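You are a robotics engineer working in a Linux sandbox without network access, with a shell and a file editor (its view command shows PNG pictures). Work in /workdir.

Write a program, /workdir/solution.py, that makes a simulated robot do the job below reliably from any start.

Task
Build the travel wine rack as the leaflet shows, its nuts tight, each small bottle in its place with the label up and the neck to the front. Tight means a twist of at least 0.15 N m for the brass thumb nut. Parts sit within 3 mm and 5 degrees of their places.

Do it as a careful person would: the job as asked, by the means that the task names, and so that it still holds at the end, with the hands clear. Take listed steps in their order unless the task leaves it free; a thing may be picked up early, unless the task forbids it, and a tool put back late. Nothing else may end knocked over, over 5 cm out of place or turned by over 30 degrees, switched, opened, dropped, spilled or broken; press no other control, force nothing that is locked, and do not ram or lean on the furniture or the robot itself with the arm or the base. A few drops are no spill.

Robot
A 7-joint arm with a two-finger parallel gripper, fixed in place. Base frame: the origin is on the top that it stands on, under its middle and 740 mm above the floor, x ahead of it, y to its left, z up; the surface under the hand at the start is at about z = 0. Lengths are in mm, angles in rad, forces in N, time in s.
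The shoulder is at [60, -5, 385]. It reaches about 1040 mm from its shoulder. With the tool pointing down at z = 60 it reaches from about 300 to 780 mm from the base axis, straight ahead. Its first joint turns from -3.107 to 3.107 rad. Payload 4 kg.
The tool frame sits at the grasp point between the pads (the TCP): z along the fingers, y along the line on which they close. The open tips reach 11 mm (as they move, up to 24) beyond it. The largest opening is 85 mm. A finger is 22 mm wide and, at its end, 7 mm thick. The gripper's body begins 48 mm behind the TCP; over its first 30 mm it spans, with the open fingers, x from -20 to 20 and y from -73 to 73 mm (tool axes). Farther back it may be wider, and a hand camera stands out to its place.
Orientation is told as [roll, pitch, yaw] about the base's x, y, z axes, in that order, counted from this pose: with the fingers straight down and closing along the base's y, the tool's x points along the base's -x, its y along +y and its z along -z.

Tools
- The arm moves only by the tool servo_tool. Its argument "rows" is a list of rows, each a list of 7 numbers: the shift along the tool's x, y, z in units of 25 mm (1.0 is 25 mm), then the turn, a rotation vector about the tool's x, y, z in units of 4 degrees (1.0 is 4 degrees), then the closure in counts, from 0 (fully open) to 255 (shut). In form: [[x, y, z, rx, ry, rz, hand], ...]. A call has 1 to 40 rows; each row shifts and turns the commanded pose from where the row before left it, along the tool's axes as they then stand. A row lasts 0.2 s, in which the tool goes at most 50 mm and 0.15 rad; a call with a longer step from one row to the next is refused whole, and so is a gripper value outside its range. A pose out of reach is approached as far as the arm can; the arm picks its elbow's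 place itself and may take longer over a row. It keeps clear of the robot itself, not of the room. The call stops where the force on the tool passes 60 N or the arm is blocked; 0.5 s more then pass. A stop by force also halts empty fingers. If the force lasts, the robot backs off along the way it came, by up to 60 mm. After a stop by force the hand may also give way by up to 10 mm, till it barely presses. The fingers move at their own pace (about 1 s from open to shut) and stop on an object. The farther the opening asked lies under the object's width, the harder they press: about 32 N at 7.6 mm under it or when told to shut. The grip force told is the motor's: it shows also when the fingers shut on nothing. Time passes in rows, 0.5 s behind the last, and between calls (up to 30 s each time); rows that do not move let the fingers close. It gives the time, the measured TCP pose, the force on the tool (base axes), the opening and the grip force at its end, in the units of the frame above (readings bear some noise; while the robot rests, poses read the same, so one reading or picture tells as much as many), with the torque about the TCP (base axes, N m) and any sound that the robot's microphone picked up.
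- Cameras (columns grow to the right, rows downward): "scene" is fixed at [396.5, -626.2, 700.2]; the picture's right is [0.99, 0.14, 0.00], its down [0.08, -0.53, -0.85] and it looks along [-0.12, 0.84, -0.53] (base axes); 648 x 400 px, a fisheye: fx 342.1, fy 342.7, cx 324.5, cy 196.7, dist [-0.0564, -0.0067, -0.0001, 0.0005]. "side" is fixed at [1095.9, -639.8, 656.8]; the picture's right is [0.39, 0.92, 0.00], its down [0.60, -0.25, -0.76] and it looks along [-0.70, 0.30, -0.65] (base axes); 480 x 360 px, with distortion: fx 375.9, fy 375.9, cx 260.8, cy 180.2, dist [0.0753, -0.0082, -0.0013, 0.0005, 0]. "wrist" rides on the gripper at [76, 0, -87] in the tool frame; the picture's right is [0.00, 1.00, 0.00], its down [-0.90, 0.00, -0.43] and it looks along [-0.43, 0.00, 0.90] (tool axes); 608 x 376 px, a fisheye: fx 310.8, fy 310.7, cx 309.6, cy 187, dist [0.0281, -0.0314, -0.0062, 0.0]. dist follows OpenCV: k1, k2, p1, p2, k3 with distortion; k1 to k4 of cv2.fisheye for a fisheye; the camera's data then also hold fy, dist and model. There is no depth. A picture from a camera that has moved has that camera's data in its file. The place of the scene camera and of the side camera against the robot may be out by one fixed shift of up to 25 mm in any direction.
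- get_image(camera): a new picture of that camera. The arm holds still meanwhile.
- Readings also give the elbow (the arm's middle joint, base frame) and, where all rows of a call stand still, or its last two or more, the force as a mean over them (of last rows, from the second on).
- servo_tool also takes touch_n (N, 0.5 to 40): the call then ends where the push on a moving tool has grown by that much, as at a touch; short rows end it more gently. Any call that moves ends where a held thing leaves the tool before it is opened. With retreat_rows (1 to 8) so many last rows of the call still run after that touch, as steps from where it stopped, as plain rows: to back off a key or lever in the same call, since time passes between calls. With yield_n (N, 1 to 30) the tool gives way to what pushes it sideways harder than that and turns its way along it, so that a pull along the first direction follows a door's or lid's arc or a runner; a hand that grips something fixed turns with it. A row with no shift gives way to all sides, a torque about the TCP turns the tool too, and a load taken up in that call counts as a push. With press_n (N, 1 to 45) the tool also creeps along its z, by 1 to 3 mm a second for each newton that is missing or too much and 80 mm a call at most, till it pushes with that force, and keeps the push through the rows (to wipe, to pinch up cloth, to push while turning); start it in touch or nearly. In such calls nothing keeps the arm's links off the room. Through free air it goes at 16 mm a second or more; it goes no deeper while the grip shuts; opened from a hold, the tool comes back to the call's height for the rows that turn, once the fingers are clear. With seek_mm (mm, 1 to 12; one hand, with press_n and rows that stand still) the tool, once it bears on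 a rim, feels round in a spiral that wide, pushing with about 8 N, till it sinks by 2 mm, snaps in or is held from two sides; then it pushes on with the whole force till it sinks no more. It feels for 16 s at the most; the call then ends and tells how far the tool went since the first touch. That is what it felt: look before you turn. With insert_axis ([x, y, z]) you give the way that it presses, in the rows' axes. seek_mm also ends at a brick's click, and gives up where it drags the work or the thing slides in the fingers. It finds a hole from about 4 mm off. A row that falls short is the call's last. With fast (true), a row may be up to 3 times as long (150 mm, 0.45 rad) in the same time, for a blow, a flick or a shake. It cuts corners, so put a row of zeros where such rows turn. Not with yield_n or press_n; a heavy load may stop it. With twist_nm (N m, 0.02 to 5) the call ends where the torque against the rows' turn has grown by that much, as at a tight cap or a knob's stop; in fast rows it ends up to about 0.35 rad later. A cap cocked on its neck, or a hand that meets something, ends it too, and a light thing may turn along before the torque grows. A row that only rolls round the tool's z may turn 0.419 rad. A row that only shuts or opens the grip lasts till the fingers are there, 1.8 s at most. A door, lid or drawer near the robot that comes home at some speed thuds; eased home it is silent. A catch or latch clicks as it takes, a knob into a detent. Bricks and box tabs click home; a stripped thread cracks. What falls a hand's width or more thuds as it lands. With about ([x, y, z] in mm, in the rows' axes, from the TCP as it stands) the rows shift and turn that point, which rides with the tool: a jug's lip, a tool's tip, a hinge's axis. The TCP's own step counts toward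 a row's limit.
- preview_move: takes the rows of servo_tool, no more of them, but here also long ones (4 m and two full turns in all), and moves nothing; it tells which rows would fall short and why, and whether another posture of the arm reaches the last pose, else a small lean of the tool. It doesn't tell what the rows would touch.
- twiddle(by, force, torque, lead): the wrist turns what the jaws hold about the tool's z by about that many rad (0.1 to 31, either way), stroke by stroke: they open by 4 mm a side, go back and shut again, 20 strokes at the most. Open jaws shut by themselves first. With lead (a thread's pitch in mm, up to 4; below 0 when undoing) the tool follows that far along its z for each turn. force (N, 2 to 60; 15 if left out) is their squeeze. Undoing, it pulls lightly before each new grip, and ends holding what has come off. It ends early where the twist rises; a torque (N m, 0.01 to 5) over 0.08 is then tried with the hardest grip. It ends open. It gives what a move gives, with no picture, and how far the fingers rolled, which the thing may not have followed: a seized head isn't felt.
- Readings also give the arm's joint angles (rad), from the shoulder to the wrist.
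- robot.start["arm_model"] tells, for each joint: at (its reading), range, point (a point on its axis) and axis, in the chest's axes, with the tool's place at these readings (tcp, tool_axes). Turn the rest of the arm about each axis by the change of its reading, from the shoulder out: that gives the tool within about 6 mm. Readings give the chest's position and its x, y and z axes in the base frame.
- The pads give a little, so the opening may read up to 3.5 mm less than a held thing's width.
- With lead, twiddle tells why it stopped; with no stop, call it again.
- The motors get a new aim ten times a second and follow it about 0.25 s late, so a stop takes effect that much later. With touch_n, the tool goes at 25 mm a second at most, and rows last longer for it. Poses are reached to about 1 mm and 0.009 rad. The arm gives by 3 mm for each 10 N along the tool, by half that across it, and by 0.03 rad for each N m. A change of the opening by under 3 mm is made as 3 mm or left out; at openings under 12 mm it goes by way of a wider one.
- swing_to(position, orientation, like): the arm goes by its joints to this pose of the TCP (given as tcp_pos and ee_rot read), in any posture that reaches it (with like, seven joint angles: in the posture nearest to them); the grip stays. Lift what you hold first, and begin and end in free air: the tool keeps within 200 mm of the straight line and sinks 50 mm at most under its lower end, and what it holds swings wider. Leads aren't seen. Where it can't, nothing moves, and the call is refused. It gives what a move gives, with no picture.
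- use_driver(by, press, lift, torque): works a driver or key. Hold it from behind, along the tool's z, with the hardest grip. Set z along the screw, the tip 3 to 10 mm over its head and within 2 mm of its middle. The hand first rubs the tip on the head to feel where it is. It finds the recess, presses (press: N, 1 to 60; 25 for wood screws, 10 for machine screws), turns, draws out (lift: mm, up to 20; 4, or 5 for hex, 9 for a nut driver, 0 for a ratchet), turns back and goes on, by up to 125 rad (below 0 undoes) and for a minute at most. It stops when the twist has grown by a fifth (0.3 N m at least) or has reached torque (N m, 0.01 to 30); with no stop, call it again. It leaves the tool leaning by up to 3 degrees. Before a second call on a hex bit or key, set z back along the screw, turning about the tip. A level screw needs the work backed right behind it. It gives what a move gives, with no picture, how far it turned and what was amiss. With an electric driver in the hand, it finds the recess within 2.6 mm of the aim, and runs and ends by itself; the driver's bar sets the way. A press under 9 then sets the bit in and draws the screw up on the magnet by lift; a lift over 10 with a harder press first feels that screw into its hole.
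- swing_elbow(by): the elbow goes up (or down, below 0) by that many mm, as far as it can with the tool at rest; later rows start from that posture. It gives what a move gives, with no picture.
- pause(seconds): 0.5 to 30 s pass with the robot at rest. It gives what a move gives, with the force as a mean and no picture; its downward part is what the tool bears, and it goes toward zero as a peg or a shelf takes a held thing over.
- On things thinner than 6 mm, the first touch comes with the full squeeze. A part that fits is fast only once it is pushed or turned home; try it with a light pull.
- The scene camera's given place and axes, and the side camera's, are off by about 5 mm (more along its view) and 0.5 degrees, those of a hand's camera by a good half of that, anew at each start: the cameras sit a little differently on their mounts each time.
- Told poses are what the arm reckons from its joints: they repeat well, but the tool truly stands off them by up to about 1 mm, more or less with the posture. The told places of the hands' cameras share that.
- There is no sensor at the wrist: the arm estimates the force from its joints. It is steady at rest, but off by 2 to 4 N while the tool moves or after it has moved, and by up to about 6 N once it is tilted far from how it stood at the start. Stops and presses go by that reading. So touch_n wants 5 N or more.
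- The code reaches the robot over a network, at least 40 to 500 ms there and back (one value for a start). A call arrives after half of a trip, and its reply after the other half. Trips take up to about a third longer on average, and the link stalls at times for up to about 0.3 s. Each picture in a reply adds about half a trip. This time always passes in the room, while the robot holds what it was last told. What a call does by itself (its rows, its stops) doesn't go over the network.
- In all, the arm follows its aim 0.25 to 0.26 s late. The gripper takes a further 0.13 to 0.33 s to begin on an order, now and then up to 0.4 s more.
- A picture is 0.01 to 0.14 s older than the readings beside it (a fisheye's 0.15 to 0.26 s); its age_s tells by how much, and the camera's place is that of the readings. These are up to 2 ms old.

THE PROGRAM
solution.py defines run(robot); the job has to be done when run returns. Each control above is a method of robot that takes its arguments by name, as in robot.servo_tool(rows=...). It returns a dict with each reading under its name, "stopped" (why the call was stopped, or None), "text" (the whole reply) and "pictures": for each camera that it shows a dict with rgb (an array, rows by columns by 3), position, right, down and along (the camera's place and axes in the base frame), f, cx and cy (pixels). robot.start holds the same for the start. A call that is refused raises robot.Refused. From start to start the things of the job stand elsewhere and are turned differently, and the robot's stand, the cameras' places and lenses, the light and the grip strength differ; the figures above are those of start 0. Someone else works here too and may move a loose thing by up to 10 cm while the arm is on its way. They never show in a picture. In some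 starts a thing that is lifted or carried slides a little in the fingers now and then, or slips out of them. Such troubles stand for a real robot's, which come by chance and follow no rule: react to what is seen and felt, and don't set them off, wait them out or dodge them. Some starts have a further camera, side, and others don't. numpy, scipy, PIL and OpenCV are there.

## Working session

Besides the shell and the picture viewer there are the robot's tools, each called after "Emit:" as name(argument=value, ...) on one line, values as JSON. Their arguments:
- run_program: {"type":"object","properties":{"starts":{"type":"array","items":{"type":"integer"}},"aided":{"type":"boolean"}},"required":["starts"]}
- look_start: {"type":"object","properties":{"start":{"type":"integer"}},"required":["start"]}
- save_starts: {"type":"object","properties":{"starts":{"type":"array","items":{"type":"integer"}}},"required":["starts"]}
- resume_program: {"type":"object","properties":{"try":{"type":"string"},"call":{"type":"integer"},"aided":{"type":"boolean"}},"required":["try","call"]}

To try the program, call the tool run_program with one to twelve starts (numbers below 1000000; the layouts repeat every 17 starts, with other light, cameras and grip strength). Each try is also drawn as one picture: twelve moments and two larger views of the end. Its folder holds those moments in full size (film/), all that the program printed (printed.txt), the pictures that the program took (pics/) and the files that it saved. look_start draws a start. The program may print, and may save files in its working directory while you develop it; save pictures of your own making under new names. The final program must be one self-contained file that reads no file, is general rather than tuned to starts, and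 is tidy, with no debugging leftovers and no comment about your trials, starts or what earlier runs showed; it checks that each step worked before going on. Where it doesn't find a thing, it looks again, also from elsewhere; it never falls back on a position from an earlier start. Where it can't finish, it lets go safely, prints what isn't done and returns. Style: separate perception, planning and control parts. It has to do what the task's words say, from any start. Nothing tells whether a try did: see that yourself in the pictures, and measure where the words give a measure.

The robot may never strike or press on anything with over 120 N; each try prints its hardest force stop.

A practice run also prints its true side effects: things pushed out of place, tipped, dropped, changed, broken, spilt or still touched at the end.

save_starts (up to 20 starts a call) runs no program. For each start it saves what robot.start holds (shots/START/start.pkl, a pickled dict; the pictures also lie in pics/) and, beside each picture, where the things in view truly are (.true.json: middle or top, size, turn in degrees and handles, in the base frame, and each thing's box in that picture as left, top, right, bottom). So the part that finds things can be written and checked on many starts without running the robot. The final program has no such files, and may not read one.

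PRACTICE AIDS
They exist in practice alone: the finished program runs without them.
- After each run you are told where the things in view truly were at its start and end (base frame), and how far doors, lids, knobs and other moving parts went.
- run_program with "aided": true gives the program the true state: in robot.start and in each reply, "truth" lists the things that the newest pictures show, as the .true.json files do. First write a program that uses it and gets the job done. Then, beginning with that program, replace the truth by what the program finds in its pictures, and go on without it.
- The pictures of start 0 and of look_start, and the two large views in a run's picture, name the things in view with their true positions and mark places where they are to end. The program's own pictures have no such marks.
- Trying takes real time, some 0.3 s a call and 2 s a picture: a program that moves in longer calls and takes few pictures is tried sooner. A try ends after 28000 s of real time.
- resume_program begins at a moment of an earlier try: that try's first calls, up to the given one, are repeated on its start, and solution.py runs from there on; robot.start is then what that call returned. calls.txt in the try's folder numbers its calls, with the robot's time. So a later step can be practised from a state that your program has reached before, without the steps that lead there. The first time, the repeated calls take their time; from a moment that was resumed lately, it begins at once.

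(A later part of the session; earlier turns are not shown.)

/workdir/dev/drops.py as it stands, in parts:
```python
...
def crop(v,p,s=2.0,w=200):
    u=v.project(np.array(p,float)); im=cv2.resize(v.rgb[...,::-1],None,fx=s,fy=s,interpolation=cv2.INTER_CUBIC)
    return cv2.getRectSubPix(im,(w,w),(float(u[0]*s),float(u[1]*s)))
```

```bash
cd /workdir && cmp solution.py /tmp/solution_final.py && echo same && cat dev/chk.py && python3 dev/chk.py <<'EOF'
250 416 -272 99|452 -266 464 -334 442 -199 453 -266 440 -199 464 -333|357 -162 435 -150 474 -383 395 -396
251 375 -167 83|413 -171 405 -239 422 -104 413 -171 421 -104 405 -239|351 -45 430 -55 399 -289 321 -279
252 448 -213 -72|412 -224 391 -161 433 -290 413 -225 434 -288 391 -159|523 -312 447 -337 373 -113 449 -88
253 459 -245 -146|439 -215 495 -177 383 -253 439 -216 382 -252 494 -176|384 -345 339 -279 534 -147 579 -212
254 405 -237 -75|369 -247 350 -182 386 -313 371 -247 387 -313 352 -181|474 -341 398 -362 336 -134 413 -113
255 358 -259 -151|340 -228 400 -193 281 -259 341 -228 281 -260 400 -194|274 -351 236 -282 481 -238 443 -168
256 413 -226 74|449 -236 430 -302 468 -171 449 -237 467 -171 430 -302|407 -101 484 -124 418 -351 341 -329
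257 426 -219 87|464 -221 459 -289 467 -153 464 -221 467 -153 462 -289|391 -100 471 -104 380 -335 460 -340
258 462 -194 4|465 -232 397 -236 533 -226 465 -231 533 -226 397 -237|577 -145 583 -225 347 -242 341 -163
259 352 114 45|377 89 329 42 426 137 378 90 425 138 330 40|407 226 463 170 297 3 241 59
260 456 -216 -28|439 -250 379 -217 499 -281 439 -248 499 -281 379 -216|580 -237 542 -307 334 -196 372 -125
261 382 -220 -74|346 -229 329 -164 364 -295 348 -229 365 -295 330 -163|453 -323 376 -344 313 -116 390 -95
EOF
ls runs/036_start258 runs/036_start252
```

```text
same
import numpy as np,sys
# start: base x y yaw | g r b w p y (x y) | spacers (x y)*4
def chk(txt):
  for l in txt.strip().splitlines():
    a=[list(map(float,p.split())) for p in l.split('|')]; s,x,y,w=a[0]; B=np.reshape(a[1],(6,2)); S=np.reshape(a[2],(4,2))
    c=(S.sum(0)+[x,y])/5; w=np.radians(w); R=lambda w:np.array([[np.cos(w),-np.sin(w)],[np.sin(w),np.cos(w)]])
    q=(S-c)@R(w); n=np.sign(q)*[118,40]; w+=0.8*(n[:,0]*q[:,1]-n[:,1]*q[:,0]).sum()/(n**2).sum()
    e=(B-c)@R(w)-[[0,-37],[-68,-37],[68,-37],[0,-37],[68,-37],[-68,-37]]
    print(int(s),' '.join('%s(%.1f,%.1f)'%(k,*v) for k,v in zip('grbwpy',e)),'max %.1f'%np.hypot(*e.T).max(),'spacer %.1f'%np.hypot(*((S-c)@R(w)-n).T).max())
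chk(sys.stdin.read())
250 g(0.6,-0.2) r(-0.4,-1.1) b(0.4,-1.1) w(0.5,-1.2) p(0.7,0.9) y(0.6,-1.2) max 1.4 spacer 0.9
251 g(0.9,-1.0) r(0.4,-1.7) b(0.5,-1.4) w(0.9,-1.0) p(0.3,-0.4) y(0.4,-1.7) max 1.8 spacer 0.8
252 g(-0.4,-0.8) r(1.2,-1.0) b(0.8,-1.4) w(0.8,-0.1) p(-0.8,0.1) y(-0.7,-0.4) max 1.7 spacer 0.2
253 g(-0.6,0.4) r(-0.3,0.5) b(-1.0,0.4) w(-0.1,1.3) p(-0.7,-1.0) y(-0.1,-0.9) max 1.3 spacer 0.8
254 g(-0.2,-0.5) r(0.1,-1.9) b(-0.0,-1.2) w(0.4,1.5) p(0.3,-0.3) y(-0.3,0.3) max 1.9 spacer 0.7
255 g(0.9,0.4) r(-0.5,-1.3) b(-0.5,-0.8) w(0.0,0.9) p(0.0,0.1) y(-0.0,-0.5) max 1.4 spacer 0.7
256 g(0.7,-0.7) r(0.0,-0.8) b(0.4,-0.9) w(-0.2,-1.0) p(0.2,0.1) y(0.0,-0.8) max 1.0 spacer 0.7
257 g(0.5,-1.4) r(0.3,0.3) b(0.5,-1.1) w(0.5,-1.4) p(0.5,-1.1) y(0.5,-2.7) max 2.8 spacer 0.6
258 g(0.2,-1.3) r(0.1,-0.3) b(0.5,-0.3) w(0.3,-0.3) p(0.5,-0.3) y(0.0,-1.3) max 1.3 spacer 0.6
259 g(-0.4,1.4) r(0.5,2.2) b(0.2,0.5) w(1.1,1.4) p(0.2,1.9) y(-0.2,0.1) max 2.3 spacer 0.6
260 g(0.3,-1.2) r(-0.2,-0.4) b(-0.2,-0.2) w(-0.7,0.6) p(-0.2,-0.2) y(-0.7,0.5) max 1.2 spacer 0.5
261 g(-0.8,-1.0) r(0.0,0.1) b(-0.4,-1.3) w(-0.3,1.0) p(-0.1,-0.4) y(-0.7,1.3) max 1.5 spacer 0.7
runs/036_start252:
calls.txt
film
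film.png
pics
printed.txt
solution.py

runs/036_start258:
calls.txt
film
film.png
pics
printed.txt
solution.py
```

View /workdir/runs/036_start258/film.png

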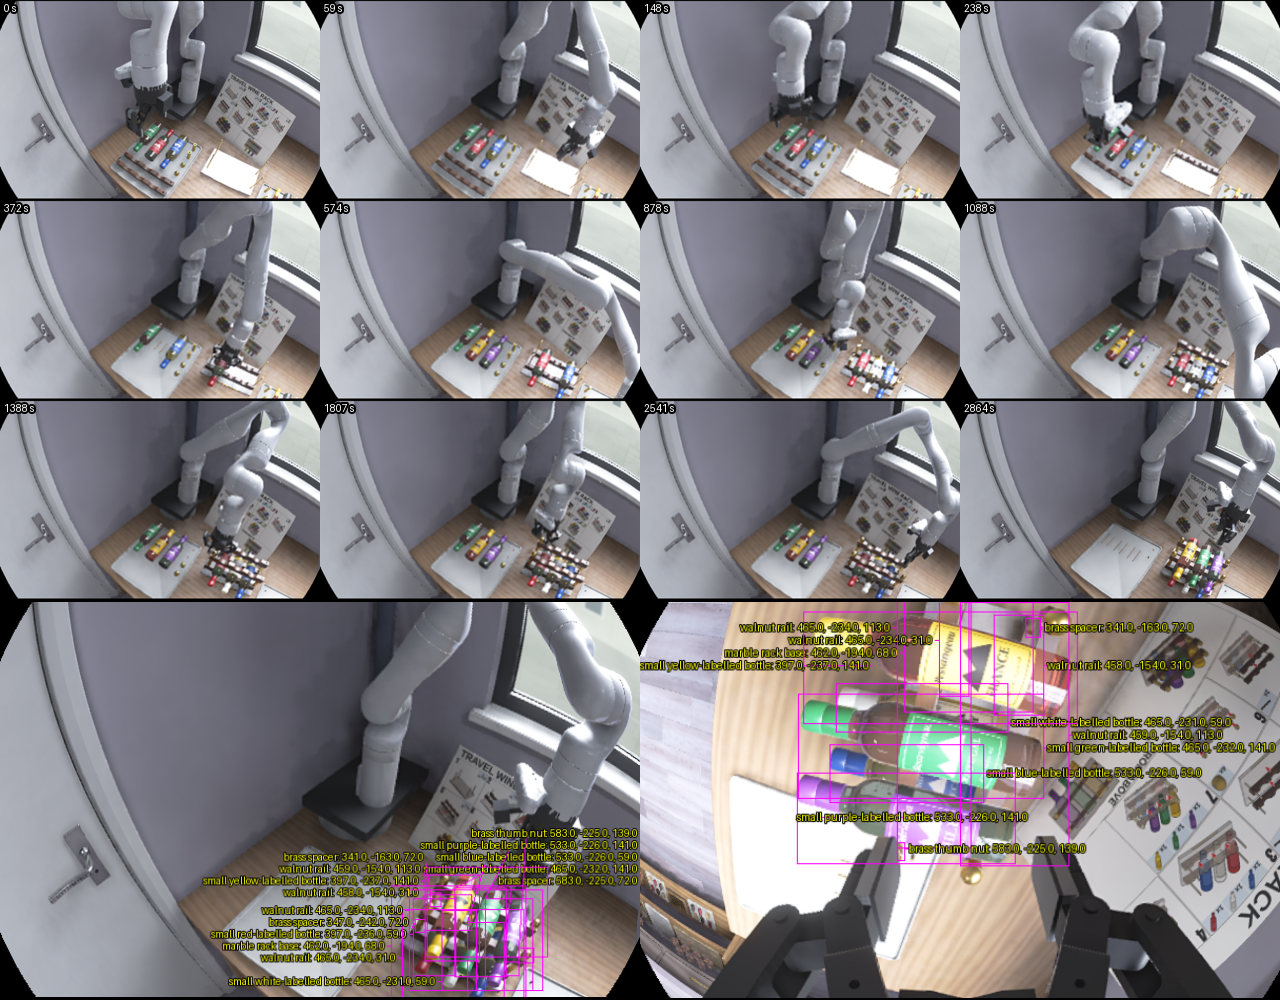

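View /workdir/runs/036_start257/film.png

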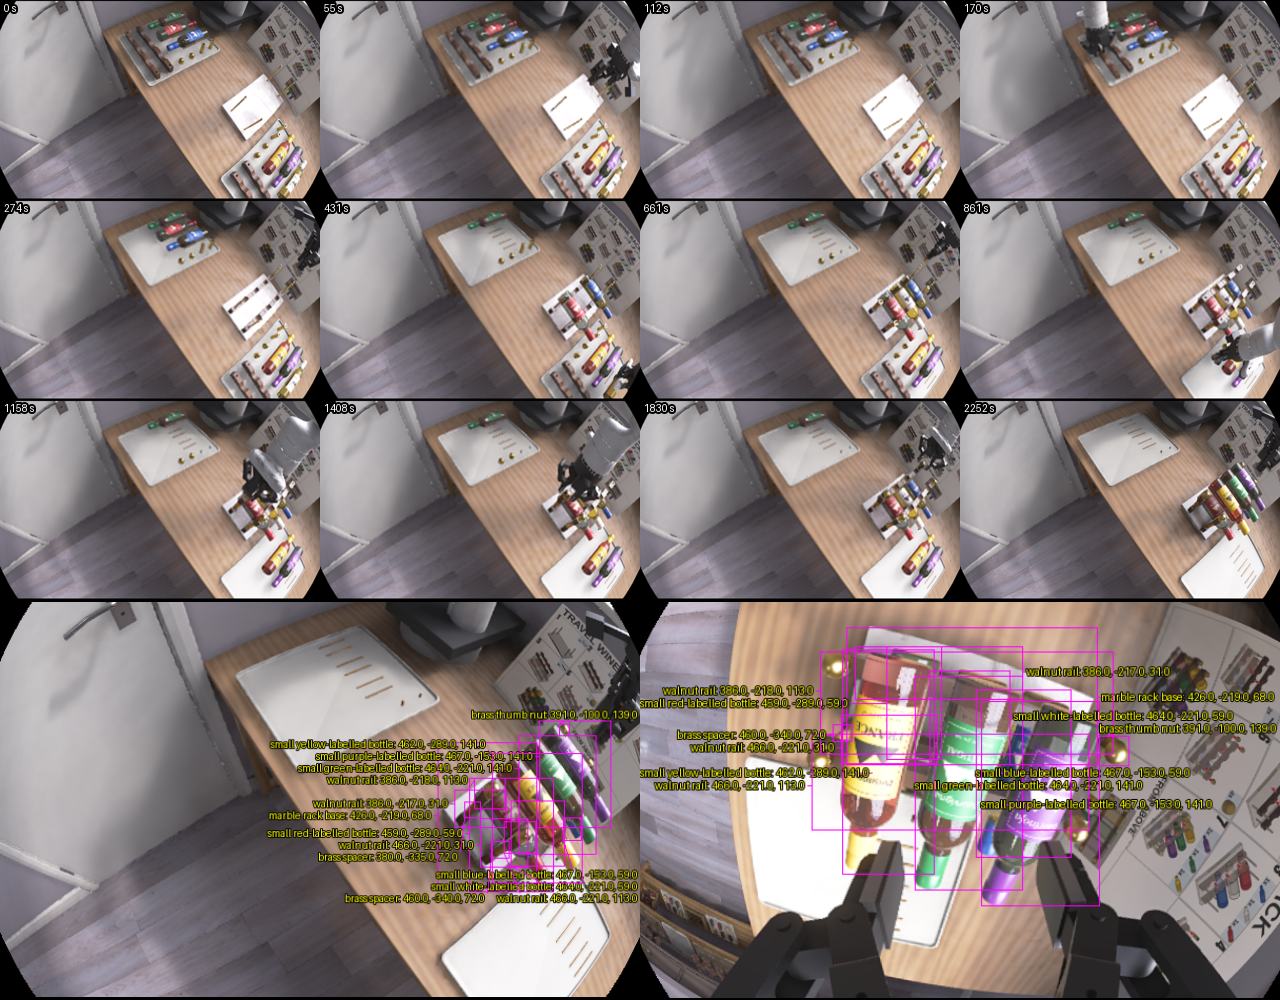

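```bash
cd /workdir && for s in 250 251 252 253 254 255 256 257 258 259 260 261; do echo "== $s"; cat runs/036_start$s/printed.txt; cmp -s runs/036_start$s/solution.py solution.py && echo "(same file)"; done; ls runs/036_start258/film; python3 -c "
from PIL import Image
print(Image.open('runs/036_start258/film.png').size)"
```

```text
== 250
The rack is built.
(same file)
== 251
The rack is built.
(same file)
== 252
Trying again: the nut does not go onto the rods.
The rack is built.
(same file)
== 253
Trying again: a part is not in its place.
Trying again: a part is not in its place.
The rack is built.
(same file)
== 254
Trying again: the nut is not where it was.
The rack is built.
(same file)
== 255
The rack is built.
(same file)
== 256
Trying again: the nut is not where it was.
The rack is built.
(same file)
== 257
Trying again: the nut has slipped.
The rack is built.
(same file)
== 258
Trying again: stopped in row 4: the held thing left the tool; the commanded pose is now the measured one.
Trying again: stopped in row 4: the held thing left the tool; the commanded pose is now the measured one.
Trying again: stopped in row 3: the held thing left the tool; the commanded pose is now the measured one.
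The rack is built.
(same file)
== 259
Trying again: stopped in row 5: the held thing left the tool; the commanded pose is now the measured one.
Trying again: a part is not in its place.
Trying again: the spacer does not go onto the rods.
The rack is built.
(same file)
== 260
The rack is built.
(same file)
== 261
Trying again: the nut is not where it was.
The rack is built.
(same file)
00_0s.png
01_59s.png
02_148s.png
03_238s.png
04_372s.png
05_574s.png
06_878s.png
07_1088s.png
08_1388s.png
09_1807s.png
10_2541s.png
11_2864s.png
(1280, 1000)
```

```bash
cd /workdir && python3 - <<'EOF'
from PIL import Image, ImageDraw
ims=[]
for s in range(250,262):
    im=Image.open(f'runs/036_start{s}/film.png').crop((640,600,1280,1000)).resize((512,320))
    ImageDraw.Draw(im).text((4,4),str(s),fill=(255,0,0)); ims.append(im)
M=Image.new('RGB',(512*3,320*4))
for i,im in enumerate(ims): M.paste(im,((i%3)*512,(i//3)*320))
M.save('/tmp/ends036.png')
EOF
grep -n twiddle runs/036_start250/calls.txt | head -40; grep -n "twiddle" solution.py; ls runs/036_start250/pics | tail -8
```

```text
573:573 1101.5 s twiddle
575:575 1175.2 s twiddle
577:577 1229.5 s twiddle
640:640 1385.1 s twiddle
643:643 1461.3 s twiddle
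646:646 1516.1 s twiddle
706:706 1665.1 s twiddle
708:708 1738.7 s twiddle
710:710 1791.0 s twiddle
776:776 1955.1 s twiddle
779:779 2030.7 s twiddle
782:782 2084.7 s twiddle
2066:    def twiddle_down(self, nut, grasp):
2070:            reply = arm.call("twiddle", by=min(31, left), force=15, torque=TWIST, lead=THREAD_PITCH)
2122:            self.twiddle_down(nut, grasp)
978_wrist.json
978_wrist.png
980_wrist.json
980_wrist.png
982_wrist.json
982_wrist.png
985_wrist.json
985_wrist.png
```

View /tmp/ends036.png

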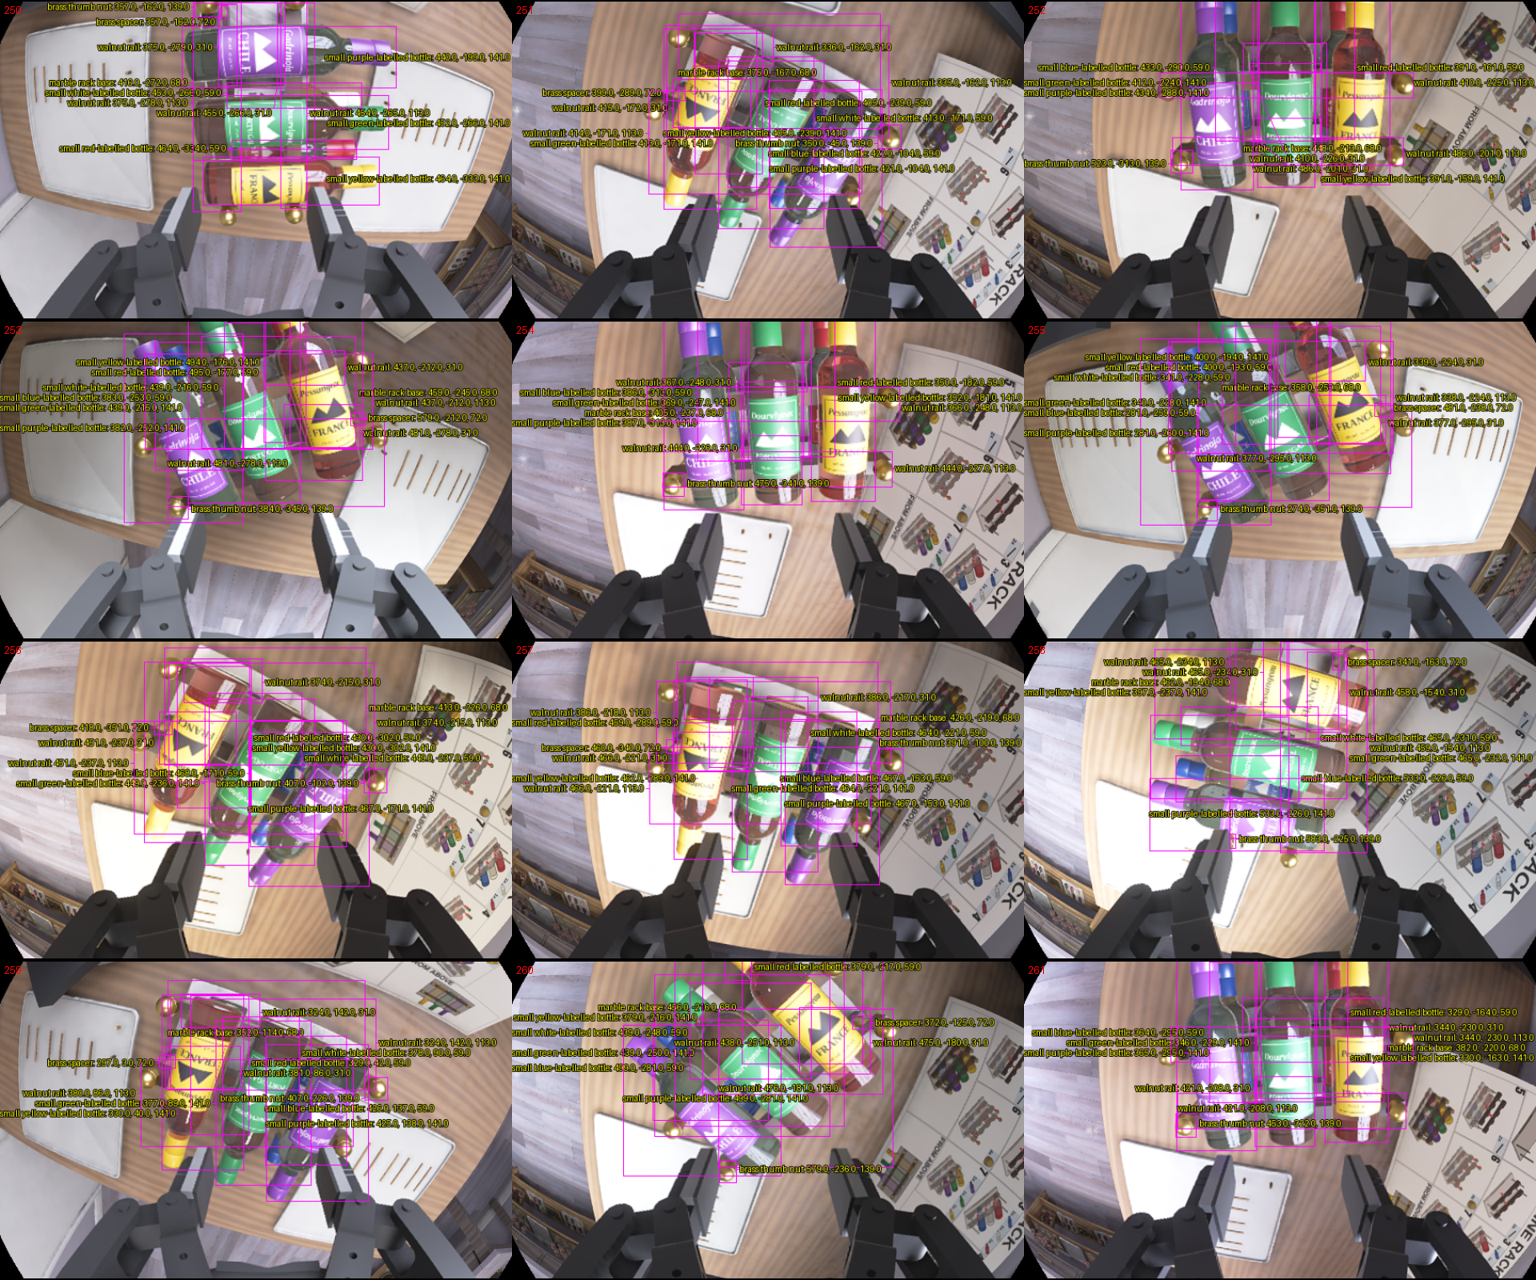

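```bash
cd /workdir && sed -n 2040,2140p solution.py; grep -n "^TWIST\|^THREAD" solution.py; for s in $(seq 250 261); do echo -n "$s:$(grep -c twiddle runs/036_start$s/calls.txt) "; done; echo; grep -n -i "twist\|tight" runs/035_start238/printed.txt | cut -c1-260 | head -30
```

```text
        """Takes a loose part to another place on the bench, where a fallen one may come to stand."""
        part = move.part
        self.take(move)
        self.park(move.goal)
        for kind in (part.kind.upright, ON_END) if part.fallen else ():
            standing = [pose for pose in restated(part.pose, part.kind, kind) if pose.R[2, 2] > 0.99]
            if standing and kind.upright is part.kind.upright:
                part.kind, part.pose, part.views, part.slack = kind, standing[0], (), kind is NUTS

    def let_go(self, pose, fitted):
        part = self.scene.held
        self.arm.grip(self.move.grasp.opening)
        part.pose, part.fitted, self.scene.held = pose, fitted, None
        self.go(backed(self.arm.aim, 30 if slant(self.arm.aim) < 0.7 else 60), step=10)

    def perch(self, place):
        """Leaves the held nut on the tip of its rod."""
        self.find_rod(place)
        self.let_go(self.scene.base.pose @ Pose([*place.p[:2], self.held_z()], place.R), True)

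    def sight_nut(self, nut, views, slack):
        fit = self.scene.fit(nut, views, [*slack, 0, 0, 0], [*(1.5 * np.array(slack)), 0, 0, 0])
        if fit.quality < IN_SIGHT:
            raise Mishap("a nut is not seen on its rod")
        nut.pose = fit.pose

    def twiddle_down(self, nut, grasp):
        """Lets the wrist run a nut down till its twist rises, or it has had its turns."""
        arm, left = self.arm, turning_left(nut, 1.5)
        while left > 0.5:
            reply = arm.call("twiddle", by=min(31, left), force=15, torque=TWIST, lead=THREAD_PITCH)
            if reply["stopped"] and "rose" not in reply["stopped"]:
                raise Mishap(reply["stopped"])
            left = 0 if reply["stopped"] else left - max(reply["fingers rolled"], 0.5)
            nut.pose.p[2] = max(NUT_Z, nut.pose.p[2] - THREAD_PITCH * reply["fingers rolled"] / (2 * np.pi))
            arm.land(hand(nut.pose(grasp.tool.p), lean_and_yaw(arm.tool)[1]), 0.5, 0.02, 4)

    def stroke(self, nut, grasp, yaws):
        """Turns a nut on with the hardest grip, and goes back open.  Tells whether
        it stood fast, which shows in that its corners force the jaws apart."""
        arm = self.arm
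        heights = np.maximum(nut.pose.p[2] - THREAD_PITCH * (yaws[0] - np.array(yaws)) / (2 * np.pi), NUT_Z)
        arm.land(Pose.flat(*nut.pose.p, yaws[0]) @ grasp.tool, 0.5, 0.02, 4)
        arm.grip(SHUT)
        if abs(arm.opening - grasp.width) > 3.6:
            raise Mishap("the fingers did not close on the nut")
        narrowest = arm.opening
        for end in range(2, len(yaws), 2):
            poses = [Pose.flat(*nut.pose.p[:2], heights[i], yaws[i]) @ grasp.tool for i in (end - 1, end)]
            unhindered(arm.follow(poses))
            narrowest = min(narrowest, arm.opening)
            fast = arm.opening > narrowest + RIDE
            if fast:
                break
        arm.grip(grasp.opening)
        nut.pose.p[2] = heights[end]
        views = [self.look_from(arm.aim)]
        unhindered(arm.follow([Pose.flat(*nut.pose.p, yaw) @ grasp.tool for yaw in yaws[end::-1] + 4 * yaws[:1]]))
        self.sight_nut(nut, views + [arm.look()], (0.7, 0.7, 0.2))
        return fast

    def stroke_down(self, nut, grasp, yaws):
        """Turns a nut on, stroke by stroke; tells whether it stood fast twice running."""
        fast = 0
        for _ in range(int(turning_left(nut, 3) / (yaws[0] - yaws[-2])) + 2):
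            fast = fast + 1 if self.stroke(nut, grasp, yaws) else 0
            if fast == 2:
                return True
        return False

    def tighten(self, nut):
        """Runs a perched nut down its rod till it is tight."""
        arm, scene = self.arm, self.scene
        grasp, yaws = plan_stroke(nut.pose.p)
        upright = grasp.cost == 0
        nut.pose = Pose.flat(*nut.pose.p, yaws[-1] if upright else yaws[0])
        self.move = Move(nut, nut.pose, grasp, nut.pose, 0)
        arm.set_opening(grasp.opening)
        entry = Pose.flat(*nut.pose.p, yaws[-1] if upright else np.mean(yaws)) @ grasp.tool
        self.cruise(within_reach(backed(entry, 85)))
        self.reach(nut, grasp)
        if upright:
            self.twiddle_down(nut, grasp)
        tight = self.stroke_down(nut, grasp, yaws[len(yaws) // 2:] if upright else yaws)
        nut.pose.p[2] = max(nut.pose.p[2], NUT_Z)
        self.sight_nut(nut, [self.look_from(arm.aim)], (0.3, 0.3, 3))
        if not tight or nut.pose.p[2] > NUT_Z + 3:
            raise Mishap("a nut does not get tight")
        nut.pose = min((scene.base.pose @ place for place in rod_places(NUT_Z).values()),
                       key=lambda pose: np.linalg.norm(pose.p - nut.pose.p))
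        nut.slack = False
        self.go(backed(arm.aim, 30), step=10)

    def put_back(self):
        """Sets the held part down by touch where it was taken."""
        arm, scene, start = self.arm, self.scene, self.move.start
        self.cruise(start.shifted(60 * UP) @ scene.hold.inverse)
        with suppress(Mishap):
            self.sight_hold(arm.look())
        self.feel(start.shifted(-4 * UP) @ scene.hold.inverse, 2, 6)
        self.let_go(start, False)
35:THREAD_PITCH = 1.0
1800:TWIST, RIDE = 0.15, 0.4
250:12 251:12 252:12 253:12 254:12 255:12 256:12 257:12 258:12 259:6 260:12 261:12 
```

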